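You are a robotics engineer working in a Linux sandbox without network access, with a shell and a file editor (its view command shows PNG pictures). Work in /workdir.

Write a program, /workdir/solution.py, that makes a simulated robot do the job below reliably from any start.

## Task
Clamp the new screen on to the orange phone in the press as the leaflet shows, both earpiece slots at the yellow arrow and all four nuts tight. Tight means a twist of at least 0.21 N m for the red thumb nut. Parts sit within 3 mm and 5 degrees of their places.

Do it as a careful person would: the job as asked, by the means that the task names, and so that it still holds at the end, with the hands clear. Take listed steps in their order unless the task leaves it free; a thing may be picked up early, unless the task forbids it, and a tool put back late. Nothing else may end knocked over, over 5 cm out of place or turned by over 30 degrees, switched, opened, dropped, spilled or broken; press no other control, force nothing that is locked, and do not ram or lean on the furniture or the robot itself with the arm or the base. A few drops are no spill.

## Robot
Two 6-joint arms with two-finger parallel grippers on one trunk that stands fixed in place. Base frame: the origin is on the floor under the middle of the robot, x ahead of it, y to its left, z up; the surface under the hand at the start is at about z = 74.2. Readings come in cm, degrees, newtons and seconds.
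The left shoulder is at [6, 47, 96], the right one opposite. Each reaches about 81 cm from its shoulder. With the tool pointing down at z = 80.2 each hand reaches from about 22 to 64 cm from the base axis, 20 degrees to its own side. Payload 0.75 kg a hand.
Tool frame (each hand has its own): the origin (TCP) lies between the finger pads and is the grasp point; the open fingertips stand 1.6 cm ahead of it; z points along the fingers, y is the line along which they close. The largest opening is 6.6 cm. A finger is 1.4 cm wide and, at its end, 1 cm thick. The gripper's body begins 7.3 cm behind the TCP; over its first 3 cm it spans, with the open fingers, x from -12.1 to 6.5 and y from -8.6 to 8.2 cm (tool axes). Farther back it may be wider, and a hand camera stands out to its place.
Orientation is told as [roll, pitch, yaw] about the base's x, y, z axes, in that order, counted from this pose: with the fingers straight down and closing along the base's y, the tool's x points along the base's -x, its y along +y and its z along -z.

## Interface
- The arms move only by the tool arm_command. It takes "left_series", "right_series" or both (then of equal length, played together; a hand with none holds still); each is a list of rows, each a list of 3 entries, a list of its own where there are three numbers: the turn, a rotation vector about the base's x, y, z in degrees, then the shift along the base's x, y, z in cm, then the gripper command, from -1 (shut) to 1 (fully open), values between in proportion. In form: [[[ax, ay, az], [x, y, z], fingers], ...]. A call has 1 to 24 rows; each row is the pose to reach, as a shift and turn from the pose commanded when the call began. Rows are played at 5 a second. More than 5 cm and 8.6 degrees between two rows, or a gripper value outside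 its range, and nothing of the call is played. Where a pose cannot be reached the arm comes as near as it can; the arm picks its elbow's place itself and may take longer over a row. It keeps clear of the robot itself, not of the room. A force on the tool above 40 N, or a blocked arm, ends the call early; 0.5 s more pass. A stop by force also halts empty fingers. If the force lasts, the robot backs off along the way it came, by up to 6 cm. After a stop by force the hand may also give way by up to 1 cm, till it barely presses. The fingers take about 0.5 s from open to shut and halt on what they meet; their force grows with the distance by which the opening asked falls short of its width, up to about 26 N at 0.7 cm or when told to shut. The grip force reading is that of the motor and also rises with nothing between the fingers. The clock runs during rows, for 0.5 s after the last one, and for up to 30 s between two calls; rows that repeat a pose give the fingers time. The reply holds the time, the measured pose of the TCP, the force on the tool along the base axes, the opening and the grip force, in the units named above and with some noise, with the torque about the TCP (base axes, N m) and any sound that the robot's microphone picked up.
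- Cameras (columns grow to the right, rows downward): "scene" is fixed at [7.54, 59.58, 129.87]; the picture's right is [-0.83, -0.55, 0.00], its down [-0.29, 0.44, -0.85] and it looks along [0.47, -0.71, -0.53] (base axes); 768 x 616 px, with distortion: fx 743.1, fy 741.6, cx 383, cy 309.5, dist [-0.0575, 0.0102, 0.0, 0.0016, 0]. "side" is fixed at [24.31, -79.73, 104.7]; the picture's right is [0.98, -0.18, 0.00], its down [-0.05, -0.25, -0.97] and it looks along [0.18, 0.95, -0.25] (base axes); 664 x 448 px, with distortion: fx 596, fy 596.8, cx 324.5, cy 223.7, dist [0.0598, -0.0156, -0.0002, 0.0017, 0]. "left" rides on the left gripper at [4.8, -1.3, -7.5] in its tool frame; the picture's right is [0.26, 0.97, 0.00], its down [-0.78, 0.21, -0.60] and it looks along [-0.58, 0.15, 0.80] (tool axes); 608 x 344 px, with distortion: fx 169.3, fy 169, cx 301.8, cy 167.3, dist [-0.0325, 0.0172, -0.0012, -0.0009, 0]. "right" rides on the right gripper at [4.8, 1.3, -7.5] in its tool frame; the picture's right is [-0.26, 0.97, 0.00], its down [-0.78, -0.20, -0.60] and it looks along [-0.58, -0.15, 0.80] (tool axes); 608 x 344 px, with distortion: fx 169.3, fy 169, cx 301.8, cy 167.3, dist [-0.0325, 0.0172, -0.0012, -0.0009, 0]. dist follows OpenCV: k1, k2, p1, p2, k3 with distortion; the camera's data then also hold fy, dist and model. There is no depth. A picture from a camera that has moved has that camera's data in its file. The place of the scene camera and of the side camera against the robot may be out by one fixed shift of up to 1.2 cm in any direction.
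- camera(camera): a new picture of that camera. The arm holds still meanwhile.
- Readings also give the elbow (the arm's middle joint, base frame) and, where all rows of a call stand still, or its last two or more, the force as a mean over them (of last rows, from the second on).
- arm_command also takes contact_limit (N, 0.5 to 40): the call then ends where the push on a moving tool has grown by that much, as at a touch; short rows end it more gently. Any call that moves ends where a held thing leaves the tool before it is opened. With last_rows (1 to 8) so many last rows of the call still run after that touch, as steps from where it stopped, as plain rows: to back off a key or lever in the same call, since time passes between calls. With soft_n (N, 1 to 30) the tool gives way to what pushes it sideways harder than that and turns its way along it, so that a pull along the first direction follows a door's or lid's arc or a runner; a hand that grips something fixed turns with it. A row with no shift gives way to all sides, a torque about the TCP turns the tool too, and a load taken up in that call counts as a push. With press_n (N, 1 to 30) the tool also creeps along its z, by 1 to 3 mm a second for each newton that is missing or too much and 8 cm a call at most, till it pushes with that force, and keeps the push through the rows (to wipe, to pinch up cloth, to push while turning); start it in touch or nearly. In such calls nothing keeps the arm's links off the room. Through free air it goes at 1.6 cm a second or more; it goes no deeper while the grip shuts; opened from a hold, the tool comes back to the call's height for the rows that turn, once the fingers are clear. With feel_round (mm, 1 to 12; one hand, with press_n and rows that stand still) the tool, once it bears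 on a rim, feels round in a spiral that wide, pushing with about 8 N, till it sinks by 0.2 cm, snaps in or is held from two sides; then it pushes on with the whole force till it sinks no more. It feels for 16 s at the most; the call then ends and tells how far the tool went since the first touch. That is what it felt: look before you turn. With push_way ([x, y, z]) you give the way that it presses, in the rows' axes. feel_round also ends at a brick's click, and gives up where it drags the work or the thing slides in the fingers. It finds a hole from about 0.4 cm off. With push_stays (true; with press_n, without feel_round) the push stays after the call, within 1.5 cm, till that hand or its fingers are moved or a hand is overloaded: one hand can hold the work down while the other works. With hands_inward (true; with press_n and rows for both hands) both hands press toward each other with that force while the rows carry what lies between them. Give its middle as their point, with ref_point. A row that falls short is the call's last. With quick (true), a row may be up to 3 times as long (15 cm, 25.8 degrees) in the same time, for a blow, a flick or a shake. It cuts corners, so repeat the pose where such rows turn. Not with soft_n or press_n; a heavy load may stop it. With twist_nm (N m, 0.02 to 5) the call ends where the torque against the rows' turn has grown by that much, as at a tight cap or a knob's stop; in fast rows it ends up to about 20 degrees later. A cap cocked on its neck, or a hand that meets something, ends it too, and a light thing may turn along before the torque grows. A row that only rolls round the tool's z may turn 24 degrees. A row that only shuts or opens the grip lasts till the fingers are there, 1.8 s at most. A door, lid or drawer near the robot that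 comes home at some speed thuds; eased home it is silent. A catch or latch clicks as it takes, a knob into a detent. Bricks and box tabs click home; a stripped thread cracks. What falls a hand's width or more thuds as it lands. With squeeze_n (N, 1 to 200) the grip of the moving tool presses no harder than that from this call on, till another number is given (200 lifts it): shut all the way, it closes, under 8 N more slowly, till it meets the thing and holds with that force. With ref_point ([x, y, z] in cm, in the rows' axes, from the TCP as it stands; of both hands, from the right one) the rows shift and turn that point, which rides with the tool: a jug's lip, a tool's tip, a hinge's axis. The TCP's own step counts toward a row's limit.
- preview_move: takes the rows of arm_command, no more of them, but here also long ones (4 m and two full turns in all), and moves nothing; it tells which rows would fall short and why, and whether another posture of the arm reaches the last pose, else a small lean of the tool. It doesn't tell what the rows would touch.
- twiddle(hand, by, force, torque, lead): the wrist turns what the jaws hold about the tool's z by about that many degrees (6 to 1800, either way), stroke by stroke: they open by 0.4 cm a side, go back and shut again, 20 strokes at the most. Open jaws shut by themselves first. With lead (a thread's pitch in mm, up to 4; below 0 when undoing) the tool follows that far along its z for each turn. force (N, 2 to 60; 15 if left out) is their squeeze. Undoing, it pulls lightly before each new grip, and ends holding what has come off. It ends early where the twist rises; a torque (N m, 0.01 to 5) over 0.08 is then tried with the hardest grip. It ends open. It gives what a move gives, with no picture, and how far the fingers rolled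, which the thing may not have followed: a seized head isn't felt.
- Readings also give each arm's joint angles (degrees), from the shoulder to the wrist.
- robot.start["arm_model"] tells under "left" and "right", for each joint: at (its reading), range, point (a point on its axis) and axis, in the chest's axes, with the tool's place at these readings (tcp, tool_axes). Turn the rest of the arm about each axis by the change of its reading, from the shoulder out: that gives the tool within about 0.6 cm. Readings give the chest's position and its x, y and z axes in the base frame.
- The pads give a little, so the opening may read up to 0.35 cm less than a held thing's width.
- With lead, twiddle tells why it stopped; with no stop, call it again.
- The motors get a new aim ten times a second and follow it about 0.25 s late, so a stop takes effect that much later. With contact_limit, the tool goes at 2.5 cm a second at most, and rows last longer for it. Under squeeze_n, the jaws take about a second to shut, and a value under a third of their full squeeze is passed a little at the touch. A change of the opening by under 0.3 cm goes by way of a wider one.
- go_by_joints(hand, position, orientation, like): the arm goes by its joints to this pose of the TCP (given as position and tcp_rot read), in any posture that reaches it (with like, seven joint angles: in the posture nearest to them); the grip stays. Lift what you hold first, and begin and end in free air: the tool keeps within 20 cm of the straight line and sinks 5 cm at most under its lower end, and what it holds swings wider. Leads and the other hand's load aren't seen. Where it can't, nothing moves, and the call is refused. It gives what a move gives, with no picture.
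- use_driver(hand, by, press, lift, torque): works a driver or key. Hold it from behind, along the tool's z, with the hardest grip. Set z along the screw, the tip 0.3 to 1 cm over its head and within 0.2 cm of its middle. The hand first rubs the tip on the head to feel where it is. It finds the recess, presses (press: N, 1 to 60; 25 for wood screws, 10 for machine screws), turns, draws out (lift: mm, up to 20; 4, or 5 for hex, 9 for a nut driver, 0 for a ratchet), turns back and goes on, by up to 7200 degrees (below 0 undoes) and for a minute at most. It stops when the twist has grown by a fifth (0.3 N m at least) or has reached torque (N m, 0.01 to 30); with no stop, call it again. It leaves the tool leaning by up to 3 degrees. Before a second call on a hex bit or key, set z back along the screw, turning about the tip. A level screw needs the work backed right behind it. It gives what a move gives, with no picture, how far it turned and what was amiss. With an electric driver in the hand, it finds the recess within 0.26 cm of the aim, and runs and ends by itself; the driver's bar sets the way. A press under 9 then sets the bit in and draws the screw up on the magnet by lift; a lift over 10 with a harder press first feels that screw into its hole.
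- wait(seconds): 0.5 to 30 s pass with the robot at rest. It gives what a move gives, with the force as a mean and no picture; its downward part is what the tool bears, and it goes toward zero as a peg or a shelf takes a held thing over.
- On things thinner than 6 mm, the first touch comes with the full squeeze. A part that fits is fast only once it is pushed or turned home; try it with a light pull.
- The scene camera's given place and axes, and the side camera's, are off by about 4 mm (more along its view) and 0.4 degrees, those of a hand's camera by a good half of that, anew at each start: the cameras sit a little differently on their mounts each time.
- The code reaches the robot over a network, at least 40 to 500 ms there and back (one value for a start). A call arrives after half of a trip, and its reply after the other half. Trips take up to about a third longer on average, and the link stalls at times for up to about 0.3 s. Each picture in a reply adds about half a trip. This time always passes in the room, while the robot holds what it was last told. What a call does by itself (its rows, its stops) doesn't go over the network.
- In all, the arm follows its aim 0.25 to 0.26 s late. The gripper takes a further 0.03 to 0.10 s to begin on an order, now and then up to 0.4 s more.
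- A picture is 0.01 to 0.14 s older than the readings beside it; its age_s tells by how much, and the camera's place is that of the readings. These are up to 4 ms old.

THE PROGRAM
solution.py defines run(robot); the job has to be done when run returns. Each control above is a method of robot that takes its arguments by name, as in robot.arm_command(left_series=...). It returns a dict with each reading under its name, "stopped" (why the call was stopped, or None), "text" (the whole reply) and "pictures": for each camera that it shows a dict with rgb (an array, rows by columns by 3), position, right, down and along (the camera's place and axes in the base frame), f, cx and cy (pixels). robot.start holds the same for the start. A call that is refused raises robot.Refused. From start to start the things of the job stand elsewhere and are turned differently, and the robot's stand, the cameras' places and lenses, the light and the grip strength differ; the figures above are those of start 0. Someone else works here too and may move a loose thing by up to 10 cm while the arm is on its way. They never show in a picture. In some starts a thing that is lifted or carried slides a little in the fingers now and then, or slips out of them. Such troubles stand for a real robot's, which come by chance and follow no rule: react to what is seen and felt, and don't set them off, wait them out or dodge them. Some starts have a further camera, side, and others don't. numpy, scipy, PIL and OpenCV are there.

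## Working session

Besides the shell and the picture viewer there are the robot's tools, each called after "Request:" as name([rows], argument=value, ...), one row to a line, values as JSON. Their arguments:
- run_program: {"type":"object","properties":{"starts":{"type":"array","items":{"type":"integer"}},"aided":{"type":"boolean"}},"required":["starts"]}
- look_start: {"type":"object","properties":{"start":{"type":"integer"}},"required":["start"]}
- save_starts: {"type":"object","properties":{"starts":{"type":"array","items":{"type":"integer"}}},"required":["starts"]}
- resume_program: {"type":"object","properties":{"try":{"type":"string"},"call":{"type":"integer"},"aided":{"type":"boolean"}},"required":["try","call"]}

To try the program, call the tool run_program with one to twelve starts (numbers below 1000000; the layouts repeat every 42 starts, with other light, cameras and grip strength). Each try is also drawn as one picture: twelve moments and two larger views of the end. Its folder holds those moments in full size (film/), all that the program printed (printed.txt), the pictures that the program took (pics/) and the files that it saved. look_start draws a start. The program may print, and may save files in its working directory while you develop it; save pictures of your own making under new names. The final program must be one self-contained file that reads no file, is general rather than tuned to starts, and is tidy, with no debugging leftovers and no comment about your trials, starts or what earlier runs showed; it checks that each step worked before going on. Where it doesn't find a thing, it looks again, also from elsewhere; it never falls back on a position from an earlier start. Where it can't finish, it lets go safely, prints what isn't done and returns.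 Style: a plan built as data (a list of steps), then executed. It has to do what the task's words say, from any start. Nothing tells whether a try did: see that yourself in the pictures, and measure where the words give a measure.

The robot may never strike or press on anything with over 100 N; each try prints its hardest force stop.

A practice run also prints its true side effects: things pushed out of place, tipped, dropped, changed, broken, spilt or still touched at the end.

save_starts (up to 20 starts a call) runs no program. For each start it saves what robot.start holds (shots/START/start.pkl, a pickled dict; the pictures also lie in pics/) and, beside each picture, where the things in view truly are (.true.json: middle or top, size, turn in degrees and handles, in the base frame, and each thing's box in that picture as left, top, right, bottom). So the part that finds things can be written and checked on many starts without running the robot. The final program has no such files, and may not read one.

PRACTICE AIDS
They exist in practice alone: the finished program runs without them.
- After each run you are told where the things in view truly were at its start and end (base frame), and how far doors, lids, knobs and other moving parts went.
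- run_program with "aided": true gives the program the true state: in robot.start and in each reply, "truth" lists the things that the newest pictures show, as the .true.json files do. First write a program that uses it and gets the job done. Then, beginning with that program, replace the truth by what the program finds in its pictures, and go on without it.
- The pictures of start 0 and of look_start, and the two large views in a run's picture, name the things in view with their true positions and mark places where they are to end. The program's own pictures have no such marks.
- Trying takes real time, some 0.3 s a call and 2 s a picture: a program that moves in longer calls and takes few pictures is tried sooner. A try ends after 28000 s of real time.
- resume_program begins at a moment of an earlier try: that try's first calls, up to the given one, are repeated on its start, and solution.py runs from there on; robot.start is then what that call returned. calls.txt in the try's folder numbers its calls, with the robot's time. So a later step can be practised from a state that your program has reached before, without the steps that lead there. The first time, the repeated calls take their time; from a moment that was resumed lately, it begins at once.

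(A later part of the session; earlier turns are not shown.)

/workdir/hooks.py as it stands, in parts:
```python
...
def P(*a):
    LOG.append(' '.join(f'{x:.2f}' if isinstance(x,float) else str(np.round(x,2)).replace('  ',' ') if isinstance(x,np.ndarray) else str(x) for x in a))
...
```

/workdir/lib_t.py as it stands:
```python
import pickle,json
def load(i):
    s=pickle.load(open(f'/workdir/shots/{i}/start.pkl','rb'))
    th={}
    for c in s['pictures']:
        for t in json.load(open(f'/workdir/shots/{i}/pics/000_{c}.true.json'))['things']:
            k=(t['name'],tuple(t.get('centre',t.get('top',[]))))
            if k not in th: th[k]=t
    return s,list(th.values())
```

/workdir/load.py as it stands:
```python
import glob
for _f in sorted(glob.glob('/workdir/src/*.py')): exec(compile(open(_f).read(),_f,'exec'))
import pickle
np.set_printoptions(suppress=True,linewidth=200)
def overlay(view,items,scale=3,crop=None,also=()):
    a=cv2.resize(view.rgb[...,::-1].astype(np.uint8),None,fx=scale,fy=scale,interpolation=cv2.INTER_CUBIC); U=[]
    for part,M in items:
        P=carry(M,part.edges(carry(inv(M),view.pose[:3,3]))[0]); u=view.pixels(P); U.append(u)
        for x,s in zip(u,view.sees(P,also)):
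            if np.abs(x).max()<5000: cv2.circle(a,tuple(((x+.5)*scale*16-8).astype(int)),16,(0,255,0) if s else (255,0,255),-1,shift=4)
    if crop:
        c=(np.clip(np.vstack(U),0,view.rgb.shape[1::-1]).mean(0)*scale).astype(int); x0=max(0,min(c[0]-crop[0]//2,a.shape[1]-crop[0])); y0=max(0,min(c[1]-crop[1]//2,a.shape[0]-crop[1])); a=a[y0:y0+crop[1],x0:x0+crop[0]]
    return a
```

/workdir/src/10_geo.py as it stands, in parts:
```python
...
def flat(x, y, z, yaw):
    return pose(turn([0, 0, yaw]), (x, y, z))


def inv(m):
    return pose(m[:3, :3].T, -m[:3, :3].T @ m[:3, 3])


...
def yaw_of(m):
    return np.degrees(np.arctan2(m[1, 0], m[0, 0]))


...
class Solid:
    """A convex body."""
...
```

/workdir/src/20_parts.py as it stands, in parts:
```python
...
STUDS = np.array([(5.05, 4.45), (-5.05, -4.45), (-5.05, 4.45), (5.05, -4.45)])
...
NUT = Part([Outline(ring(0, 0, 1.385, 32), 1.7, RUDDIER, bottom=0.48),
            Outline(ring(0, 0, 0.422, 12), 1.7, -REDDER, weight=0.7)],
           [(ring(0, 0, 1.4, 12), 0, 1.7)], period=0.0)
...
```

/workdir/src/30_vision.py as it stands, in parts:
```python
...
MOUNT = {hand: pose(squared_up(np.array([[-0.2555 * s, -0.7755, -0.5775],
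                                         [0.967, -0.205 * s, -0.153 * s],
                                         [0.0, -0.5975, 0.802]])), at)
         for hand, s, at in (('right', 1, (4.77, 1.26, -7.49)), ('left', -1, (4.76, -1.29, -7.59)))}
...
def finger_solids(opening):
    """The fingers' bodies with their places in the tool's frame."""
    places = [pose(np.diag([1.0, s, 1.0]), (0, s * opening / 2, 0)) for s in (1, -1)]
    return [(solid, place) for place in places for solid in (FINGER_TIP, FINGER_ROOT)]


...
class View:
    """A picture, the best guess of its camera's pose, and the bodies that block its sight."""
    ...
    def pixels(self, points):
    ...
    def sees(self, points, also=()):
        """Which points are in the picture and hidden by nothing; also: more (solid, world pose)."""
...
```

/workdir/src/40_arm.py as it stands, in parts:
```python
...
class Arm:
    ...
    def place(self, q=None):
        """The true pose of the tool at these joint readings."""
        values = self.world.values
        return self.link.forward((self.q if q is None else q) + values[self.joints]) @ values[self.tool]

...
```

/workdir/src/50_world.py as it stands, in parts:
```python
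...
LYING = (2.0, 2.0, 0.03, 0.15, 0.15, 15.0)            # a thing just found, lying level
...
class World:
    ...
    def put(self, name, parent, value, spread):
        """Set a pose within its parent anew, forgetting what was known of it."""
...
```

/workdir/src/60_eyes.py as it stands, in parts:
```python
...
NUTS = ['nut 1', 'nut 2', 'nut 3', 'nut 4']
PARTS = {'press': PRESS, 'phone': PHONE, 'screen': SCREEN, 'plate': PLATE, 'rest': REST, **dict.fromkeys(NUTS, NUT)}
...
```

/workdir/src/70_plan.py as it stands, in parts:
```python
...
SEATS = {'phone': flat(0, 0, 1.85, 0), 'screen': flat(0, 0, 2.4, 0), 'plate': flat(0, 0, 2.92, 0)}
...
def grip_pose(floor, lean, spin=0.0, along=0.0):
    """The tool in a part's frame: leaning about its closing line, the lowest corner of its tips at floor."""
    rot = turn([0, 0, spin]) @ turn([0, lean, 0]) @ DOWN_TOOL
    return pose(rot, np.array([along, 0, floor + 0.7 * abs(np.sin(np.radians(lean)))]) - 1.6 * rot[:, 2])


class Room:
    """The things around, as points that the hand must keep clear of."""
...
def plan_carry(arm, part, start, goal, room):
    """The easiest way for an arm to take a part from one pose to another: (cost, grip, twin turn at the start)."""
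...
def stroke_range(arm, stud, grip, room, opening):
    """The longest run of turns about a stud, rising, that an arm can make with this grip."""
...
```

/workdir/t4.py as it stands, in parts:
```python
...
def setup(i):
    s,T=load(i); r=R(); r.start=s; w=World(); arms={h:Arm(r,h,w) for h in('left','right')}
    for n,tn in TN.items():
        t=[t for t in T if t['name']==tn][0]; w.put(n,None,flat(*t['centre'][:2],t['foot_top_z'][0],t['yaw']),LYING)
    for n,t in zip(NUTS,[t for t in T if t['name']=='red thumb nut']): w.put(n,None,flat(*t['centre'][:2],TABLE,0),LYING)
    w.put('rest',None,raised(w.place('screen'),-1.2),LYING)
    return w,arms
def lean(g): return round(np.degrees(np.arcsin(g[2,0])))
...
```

```bash
cd /workdir && cat > t6.py <<'EOF'
from t4 import *
for i in range(int(sys.argv[1]),42,2):
    w,arms=setup(i); P=w.place('press'); out=f'{i:2d} P({P[0,3]:.0f},{P[1,3]:.0f},{yaw_of(P):.0f})'
    for n in('phone','screen','plate'): w.put(n,'press',SEATS[n],LYING)
    room=Room(w,{'press','plate'})
    for x,y in STUDS:
        res=[]
        for h,a in arms.items():
            for l in range(0,-36,-5):
                rg=stroke_range(a,P@flat(x,y,4.2,0),grip_pose(.6,l),room,3.6)
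                if len(rg)>1: res.append((5*(len(rg)-1),-l,h[0]))
        n,l,h=max(res,key=lambda r:r[0]-r[1]*1.5)
        cs=[]
        for nut in NUTS:
            rm=Room(w,set(PARTS)-{nut})
            c=min(((*plan_carry(a,NUT,w.place(nut),P@flat(x,y,4.7,0),rm),hh) for hh,a in arms.items()),key=lambda r:r[0])
            cs.append('-' if c[1] is None else f'{c[3][0]}{lean(c[1])}')
        out+=f' | {h}{l}/{n} '+','.join(cs)
    print(out,flush=True)
EOF
(python t6.py 0 > o1.txt &  python t6.py 1 > o2.txt; wait); sort -n o1.txt o2.txt
```

```text
 0 P(41,-7,-86) | r0/335 r0,r0,r15,r0 | l0/335 r0,r0,r15,r0 | r0/325 r5,r5,r15,r5 | r0/335 r0,r0,r15,r0
 1 P(43,16,88) | l0/335 l25,l15,l-30,l20 | l0/335 l25,l15,r35,l20 | l0/335 r25,l15,r-25,l20 | l0/335 l25,l15,l-35,l20
 2 P(39,-1,-90) | r0/335 r0,r0,r0,r0 | l0/335 r0,r5,r5,r5 | l0/335 r-15,r15,r20,r15 | r0/335 r0,r0,r0,r0
 3 P(46,0,-85) | r20/140 r15,r10,r10,r10 | l0/335 r-15,r10,r10,r10 | l10/155 r-30,r30,r30,r30 | r0/335 r0,r0,r0,r0
 4 P(40,2,-98) | r0/335 r5,r5,r5,r5 | l0/335 r15,r15,r15,r15 | l0/335 r20,r25,r25,r20 | l0/335 r0,r0,r0,r5
 5 P(45,8,-92) | l20/135 r-20,r-20,l20,r-20 | l0/335 r-30,r-30,l20,r-30 | l0/335 r-45,r-45,l20,r-45 | l0/335 r10,r10,r10,r10
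 6 P(41,6,-77) | l5/165 r15,r15,r15,r15 | l0/335 r15,r15,r15,r15 | l0/335 r35,l15,r35,r35 | l0/335 r5,r0,r0,r0
 7 P(41,6,-99) | l10/155 r-10,r-10,r-10,r-10 | l0/335 r25,r25,r25,r25 | l0/335 l30,r-35,r35,r35 | l0/335 r0,r0,r0,r0
 8 P(40,9,-90) | l0/335 r15,r-15,r-20,r15 | l0/335 r-25,r25,r25,r25 | l0/335 l25,r-35,r-35,r-35 | l0/335 r5,r0,r25,r5
 9 P(42,9,93) | l0/335 l5,l25,r-30,r-30 | l0/335 l10,l20,r-20,r-20 | l0/335 l5,r10,r15,r10 | l0/335 l5,l20,r-45,r-45
10 P(42,-2,-94) | r0/335 r0,r0,r0,r0 | l0/335 r5,r5,r5,r5 | l5/160 r15,r15,r20,r15 | r0/335 r0,r0,r0,r0
11 P(47,9,-80) | l25/135 l25,r-30,r-30,r35 | l0/335 l25,r-35,r35,r35 | l0/335 l25,-,l-30,- | l0/335 r15,r15,r20,r-30
12 P(39,7,-86) | l0/335 r15,r15,r15,r15 | l0/335 r20,r20,r20,r20 | l0/335 l20,r-30,r-30,r-30 | l0/335 r0,r5,r0,r5
13 P(42,1,-91) | r0/335 r5,r5,r5,r5 | l0/335 r10,r10,r10,r10 | l0/335 r25,r25,r25,r25 | r0/335 r0,r0,r0,r0
14 P(45,12,-169) | l0/335 l10,l15,r15,r20 | l0/335 l10,l15,l-35,- | l0/335 l10,l15,r-35,r-35 | l0/335 l10,l15,r-35,r-35
15 P(43,2,-86) | r15/150 r10,r10,r10,r10 | l0/335 r-15,r15,r15,r15 | l0/335 l20,r30,r30,r30 | l0/335 r0,r0,r0,r10
16 P(41,4,-86) | r20/150 r10,r10,r10,r10 | l0/335 r20,r20,r20,r20 | l0/335 r30,r30,r30,r30 | l0/335 r0,r0,r0,r0
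17 P(43,4,-93) | r15/140 r10,r10,r10,r10 | l0/335 r20,r20,r20,r20 | l0/335 r-30,r-30,r-30,r-30 | l0/335 r0,r0,r5,r0
18 P(40,1,-83) | r0/335 r0,r0,r0,r0 | l0/335 r5,r5,r5,r5 | l0/335 r20,r20,r20,r20 | r0/335 r0,r0,r0,r0
19 P(40,11,-88) | l0/335 l-15,r-20,r-20,r-20 | l0/335 l20,r-30,r-30,r-30 | l0/335 l20,l-40,l-40,r-45 | l0/335 r10,r10,r10,r10
20 P(41,-3,-99) | r0/335 r0,r0,r0,r0 | l0/335 r5,r5,r5,r5 | l10/150 r-15,r15,r15,r15 | r0/335 r0,r0,r0,r0
21 P(47,1,1) | l20/135 r-30,r30,r30,r-30 | r0/335 r0,r0,r0,r0 | l0/335 r15,r15,r15,r15 | r25/125 r-15,r-15,r15,r-15
22 P(41,6,-79) | l10/145 r15,r15,r15,r15 | l0/335 l15,r20,r20,r20 | l0/335 l15,r35,r35,r35 | l0/335 r0,r0,r0,r0
23 P(37,1,-89) | r0/335 r0,r0,r0,r5 | l0/335 r5,r5,r5,r10 | l0/335 r-15,r20,r20,r15 | l0/335 r0,r0,r0,r5
24 P(45,4,-84) | r25/115 r15,r15,r15,r15 | l0/335 r-20,r-20,r-20,r-20 | l0/335 r35,r35,r35,r35 | r0/335 r5,r5,r10,r5
25 P(46,10,-76) | l15/140 r30,r30,r30,r30 | l0/335 r-30,r-30,r-30,r-30 | l0/335 l-35,-,-,- | l0/335 r15,r15,r15,r25
26 P(44,5,-92) | r25/130 r15,r15,r15,r15 | l0/335 r25,r25,r25,r25 | l0/335 r-35,r35,r-35,r-35 | l0/335 r5,r5,r5,r5
27 P(44,-6,96) | l0/335 r0,r0,r0,r10 | r0/335 r10,r10,r10,r10 | r0/335 r0,r0,r0,r15 | r20/125 r-15,r15,r15,r15
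28 P(42,-6,-95) | r0/335 r0,r0,r10,r0 | l0/335 r0,r5,r10,r0 | r15/140 r10,r10,r10,r10 | r0/335 r0,r0,r5,r0
29 P(52,2,-91) | r25/75 r25,r25,r25,r25 | l0/335 r-25,r-25,r-25,r-25 | l25/115 r-45,r-45,r-45,r-45 | r5/160 r10,r10,r10,r10
30 P(40,13,82) | l0/335 l-30,l25,l15,r-40 | l0/335 r25,r20,l15,r20 | l0/340 r20,r15,r10,r15 | l0/335 l-30,l25,l15,l-40
31 P(41,5,-93) | r15/145 r-10,r-10,r-10,r-10 | l0/335 r20,r20,r20,r20 | l0/335 l20,r30,r30,r30 | l0/335 r0,r0,r0,r0
32 P(40,17,-90) | l0/335 l-25,r35,l5,l15 | l0/335 l25,-,l5,l15 | l0/335 l-25,-,l5,l15 | l0/335 r20,r20,l5,l15
33 P(48,10,-86) | l25/130 r-30,r-30,r-30,r-30 | l0/335 l35,r-35,r-35,r-35 | l0/335 l35,-,-,- | l0/335 r15,r15,r15,r15
34 P(41,-2,-87) | r0/335 r0,r0,r0,r0 | l0/335 r5,r5,r5,r5 | l0/335 r20,r20,r20,r20 | r0/335 r0,r0,r0,r0
35 P(40,0,-58) | r10/145 r10,r10,r10,r10 | l0/335 r0,r0,r5,r0 | l0/335 r20,r20,r20,r20 | r0/335 r0,r0,r0,r0
36 P(40,4,-87) | r15/165 r10,r10,r10,r10 | l0/335 r15,r15,r15,r15 | l0/335 l15,r30,r30,r30 | l0/335 r0,r0,r0,r0
37 P(42,8,-88) | l5/170 l15,r25,r-20,r-20 | l0/335 l15,r-25,r-25,r-25 | l0/335 l15,r-40,r-40,r-40 | l0/335 r5,r5,r10,r5
38 P(44,-7,-91) | r0/335 r0,r0,r0,r5 | l0/335 r0,r0,r0,r5 | r15/145 r10,r10,r10,r10 | r0/335 r0,r0,r0,r5
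39 P(50,-1,-100) | r20/130 r15,r15,r15,r15 | l0/335 r20,r20,r20,r20 | l25/90 r35,r-35,r-35,r35 | r0/335 r5,r5,r0,r5
40 P(46,13,-76) | l0/330 l15,r-45,l35,r-45 | l0/335 l20,r-40,l35,r-40 | l0/335 l15,-,l35,- | l0/335 l15,r20,r20,r20
41 P(39,-5,-85) | r0/335 r0,r0,r0,r0 | l0/335 r0,r0,r0,r0 | l0/335 r10,r10,r10,r10 | r0/335 r0,r0,r0,r0
```

```bash
cd /workdir && python -c "
from lib_t import load
s,T=load(2)
for t in T: print({k:v for k,v in t.items() if k not in('box',)})
" | cut -c1-250; ./lg 013 | head -60
```

```text
{'name': 'screen press', 'centre': [38.7, -0.6, 76.5], 'size': [17.2, 12.0, 4.7], 'yaw': -90.0, 'tilt': 0, 'foot_top_z': [74.2, 78.9]}
{'name': 'orange phone', 'centre': [39.9, 15.2, 74.6], 'size': [12.4, 5.8, 0.8], 'yaw': 175.0, 'tilt': 0, 'foot_top_z': [74.2, 75.0]}
{'name': 'new phone screen', 'centre': [57.5, 17.3, 75.6], 'size': [12.4, 5.8, 0.5], 'yaw': 67.0, 'tilt': 0, 'foot_top_z': [75.4, 75.9]}
{'name': 'clear press plate', 'centre': [55.5, -7.5, 76.0], 'size': [14.0, 11.2, 3.6], 'yaw': -104.0, 'tilt': 0, 'foot_top_z': [74.2, 77.8]}
{'name': 'red thumb nut', 'centre': [34.5, -13.2, 75.0], 'size': [2.8, 2.8, 1.7], 'yaw': -44.0, 'tilt': 0, 'foot_top_z': [74.2, 75.9]}
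{'name': 'red thumb nut', 'centre': [41.0, -25.7, 75.0], 'size': [2.8, 2.8, 1.7], 'yaw': 171.0, 'tilt': 0, 'foot_top_z': [74.2, 75.9]}
{'name': 'red thumb nut', 'centre': [44.5, -15.0, 75.0], 'size': [2.8, 2.8, 1.7], 'yaw': 139.0, 'tilt': 0, 'foot_top_z': [74.2, 75.9]}
{'name': 'red thumb nut', 'centre': [50.6, -24.3, 75.0], 'size': [2.8, 2.8, 1.7], 'yaw': 116.0, 'tilt': 0, 'foot_top_z': [74.2, 75.9]}
{'name': 'screen rest', 'centre': [57.5, 17.3, 74.8], 'size': [10.0, 5.6, 1.2], 'yaw': -113.0, 'tilt': 0, 'foot_top_z': [74.2, 75.4]}
{'name': 'new port board', 'centre': [39.0, 42.0, 75.6], 'size': [1.6, 3.8, 0.4], 'yaw': 0.0, 'tilt': 0, 'foot_top_z': [75.4, 75.8]}
{'name': 'board rest', 'centre': [39.0, 42.0, 74.8], 'size': [5.8, 3.4, 1.2], 'yaw': -90.0, 'tilt': 0, 'foot_top_z': [74.2, 75.4]}
   v7 right plate FAIL 0.48 106/302 0.00
  align 0.12 looks 1
#25 t=70 down phone left miss [-0.06 0.05 0.13 0.09 -0.11 0.16] w 6.57 F [ 2. -1. 4.]
      in press [-15.88  1.08  0.05 -0.01 -0.02 -94.94] in tool [-0.08 -0.05 1.89] z 0.03
#28 t=74 lifted phone left miss [-0.09 -0.02 0.06 0.14 -0.01 -0.21] w 5.77 F [-1. 0. -9.]
      in press [-16.25  1.11  2.64 -0.52 -0.06 -94.95] in tool [-0.11 0.02 1.82] z 2.62
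  align 0.05 looks 1
#35 t=86 hover phone left miss [ 0.02 -0.04 1.06 0.19 0.18 -0.15] w 5.75 F [ 2. -3. 4.]
      in press [ 0.03 0.02 2.91 -0.18 0.19 -0.15] in tool [-0.15 0.02 2.26] z 2.91
#37 t=89 seated phone left miss [ 0.03 -0.02 0.01 0.  0.02 0.08] w 5.75 F [ 4. -5. 10.]
      in press [ 0.02 0.03 1.86 -0.02 0.  0.08] in tool [-0.16 0.03 2.26] z 1.87
#40 t=93 left phone left miss [0. 0. 0. 0. 0. 0.] w 6.62 F [ 3. -4. -8.]
      in press [ 0.02 0.04 1.9 -0.01 -0.02 0.03] in tool [-0.13 0.12 5.94] z 1.90
  align 0.13 looks 3
#51 t=107 down screen left miss [-0.06 -0.19 -0.1 -0.4 -0.08 -0.19] w 6.62 F [-4. 2. 3.]
      in press [-18.04 18.63  1.19 -0.   0.21 157.15] in tool [-0.21 0.02 1.55] z 1.21
#54 t=112 lifted screen left miss [-0.08 -0.23 -0.47 -0.39 0.16 0.04] w 5.73 F [15. -8. -6.]
      in press [-18.09 18.54  3.75 -0.03  0.47 156.93] in tool [-0.25 0.02 1.18] z 3.77
  align 0.11 looks 5
#68 t=136 hover screen left miss [ 0.11 0.05 0.67 -0.11 0.15 0.01] w 5.73 F [-1. 5. 11.]
      in press [-0.04 0.11 3.07 -0.15 -0.11 0.01] in tool [-0.25 0.02 1.17] z 3.07
#70 t=138 seated screen left miss [ 0.13 -0.07 0.69 -0.19 -0.39 -0.61] w 5.74 F [ 5. -3. 22.]
      in press [ 0.08 0.13 3.09 0.39 -0.19 -0.61] in tool [-0.25 0.02 1.17] z 3.09
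#73 t=142 left screen left miss [0. 0. 0. 0. 0. 0.] w 6.59 F [ 8. -11. -4.]
      in press [ 0.02 -0.07 2.44 -0.3 -0.07 -0.36] in tool [-0.31 0.2  5.22] z 2.44
  align 0.06 looks 4
#88 t=168 down plate right miss [ 0.09 -0.03 0.15 0.18 -0.32 0.09] w 4.20 F [-7. -4. 4.]
      in press [ 7.04 17.01 -0.07  0.06  0.09 -13.93] in tool [-0.16 -0.11 3.77] z -0.02
#91 t=173 lifted plate right miss [-0.  -0.04 -0.04 0.3 -0.21 0.17] w 1.75 F [ 2.  3. -10.]
      in press [ 7.29 16.77  1.55 -0.83 -0.52 -14.18] in tool [-0.07 -0.01 3.61] z 1.59
  align 0.03 looks 3
#100 t=186 hover plate right miss [ 0.02 -0.01 1.66 0.1 -0.08 0.01] w 1.75 F [2. 2. 3.]
      in press [0.01 0.03 4.58 0.08 0.1 0.01] in tool [-0.06 -0.01 3.59] z 4.58
#102 t=188 seated plate right miss [-0.  0.03 -0.04 0.37 0.06 -0.25] w 1.75 F [0. 1. 7.]
      in press [-0.05 -0.  2.89 -0.06 0.37 -0.25] in tool [-0.05 -0.01 3.59] z 2.89
#105 t=192 left plate right miss [0. 0. 0. 0. 0. 0.] w 2.78 F [ 0. -1. -8.]
      in press [-0.08 -0.01 2.84 -0.58 0.46 -0.22] in tool [-1.31 0.04 7.27] z 2.84
CHECKPOINT nuts call 105
range -20.00 315.00
   v46 right nut 3 FAIL 0.00 0/50 0.00
Traceback (most recent call last):
<run_path>.Trouble: the nut 3 is not where it was
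```

```bash
cd /workdir && ls runs/017_start2/ runs/013_start2 | head -60; cat mont.py
```

```text
runs/013_start2:
calls.txt
ck_nuts.pkl
fail_007_plate.jpg
fail_046_nut3.jpg
film
film.png
keep.pkl
log.pkl
log.txt
m_011_down.jpg
m_012_lifted.jpg
m_014_hover.jpg
m_015_seated.jpg
m_016_left.jpg
m_021_down.jpg
m_022_lifted.jpg
m_028_hover.jpg
m_029_seated.jpg
m_030_left.jpg
m_036_down.jpg
m_037_lifted.jpg
m_041_hover.jpg
m_042_seated.jpg
m_043_left.jpg
pics
printed.txt
solution.py

runs/017_start2/:
calls.txt
ck_down.pkl
film
film.png
log.pkl
log.txt
m_001_rel.jpg
m_008_stroke.jpg
m_015_stroke.jpg
pics
printed.txt
solution.py
import cv2,numpy as np,sys
def mont(files,out,cols=2,scale=1.0,crop=None):
    ims=[]
    for f in files:
        a=cv2.imread(f) if isinstance(f,str) else f
        if crop: a=a[crop[1]:crop[3],crop[0]:crop[2]]
        a=cv2.resize(a,None,fx=scale,fy=scale,interpolation=cv2.INTER_CUBIC if scale>1 else cv2.INTER_AREA)
        if isinstance(f,str): cv2.putText(a,f.split('/')[-1][:-4],(4,16),0,0.5,(0,0,255),1)
        ims.append(a)
    H=max(a.shape[0] for a in ims);W=max(a.shape[1] for a in ims)
    ims=[cv2.copyMakeBorder(a,0,H-a.shape[0],0,W-a.shape[1],0) for a in ims]
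    while len(ims)%cols: ims.append(ims[0]*0)
    cv2.imwrite(out,np.vstack([np.hstack(ims[i:i+cols]) for i in range(0,len(ims),cols)]))
```

View /workdir/runs/016_start2/m_003_stroke.jpg

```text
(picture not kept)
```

```bash
cd /workdir && cat load.py && cat > t7.py <<'EOF'
from load import *
import pickle
K,PICS=pickle.load(open('runs/013_start2/keep.pkl','rb'))
ims=[]
for n in (11,36):
    k=[k for k in K if k[0]==n][0]; v=View(PICS[n],k[1]); back=inv(MOUNT[k[1]])
    extra=Solid([(x,y,z) for x in (-1.9,2.6) for y in (0,6.5) for z in (-5.2,-7.2)])
    v.pose=np.eye(4); a=v.rgb[...,::-1].astype(np.uint8).copy(); a=cv2.resize(np.clip(a*1.6,0,255).astype(np.uint8),None,fx=1.5,fy=1.5)
    u,w=np.meshgrid(np.linspace(-2,2,200),np.linspace(-1.2,1.2,120)); pts=np.c_[u.ravel(),w.ravel(),np.ones(u.size)]*30
    v.blocks=[(s,back@p) for s,p in finger_solids(k[4])]
    for p,s in zip(v.pixels(pts),v.sees(pts)):
        if not s: cv2.circle(a,tuple((p*1.5).astype(int)),1,(0,255,0),-1)
    ims.append(a)
cv2.imwrite('v/a.png',np.vstack(ims))
EOF
python t7.py
```

```text
import glob
for _f in sorted(glob.glob('/workdir/src/*.py')): exec(compile(open(_f).read(),_f,'exec'))
import pickle
np.set_printoptions(suppress=True,linewidth=200)
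def overlay(view,items,scale=3,crop=None,also=()):
    a=cv2.resize(view.rgb[...,::-1].astype(np.uint8),None,fx=scale,fy=scale,interpolation=cv2.INTER_CUBIC); U=[]
    for part,M in items:
        P=carry(M,part.edges(carry(inv(M),view.pose[:3,3]))[0]); u=view.pixels(P); U.append(u)
        for x,s in zip(u,view.sees(P,also)):
            if np.abs(x).max()<5000: cv2.circle(a,tuple(((x+.5)*scale*16-8).astype(int)),16,(0,255,0) if s else (255,0,255),-1,shift=4)
    if crop:
        c=(np.clip(np.vstack(U),0,view.rgb.shape[1::-1]).mean(0)*scale).astype(int); x0=max(0,min(c[0]-crop[0]//2,a.shape[1]-crop[0])); y0=max(0,min(c[1]-crop[1]//2,a.shape[0]-crop[1])); a=a[y0:y0+crop[1],x0:x0+crop[0]]
    return a
```

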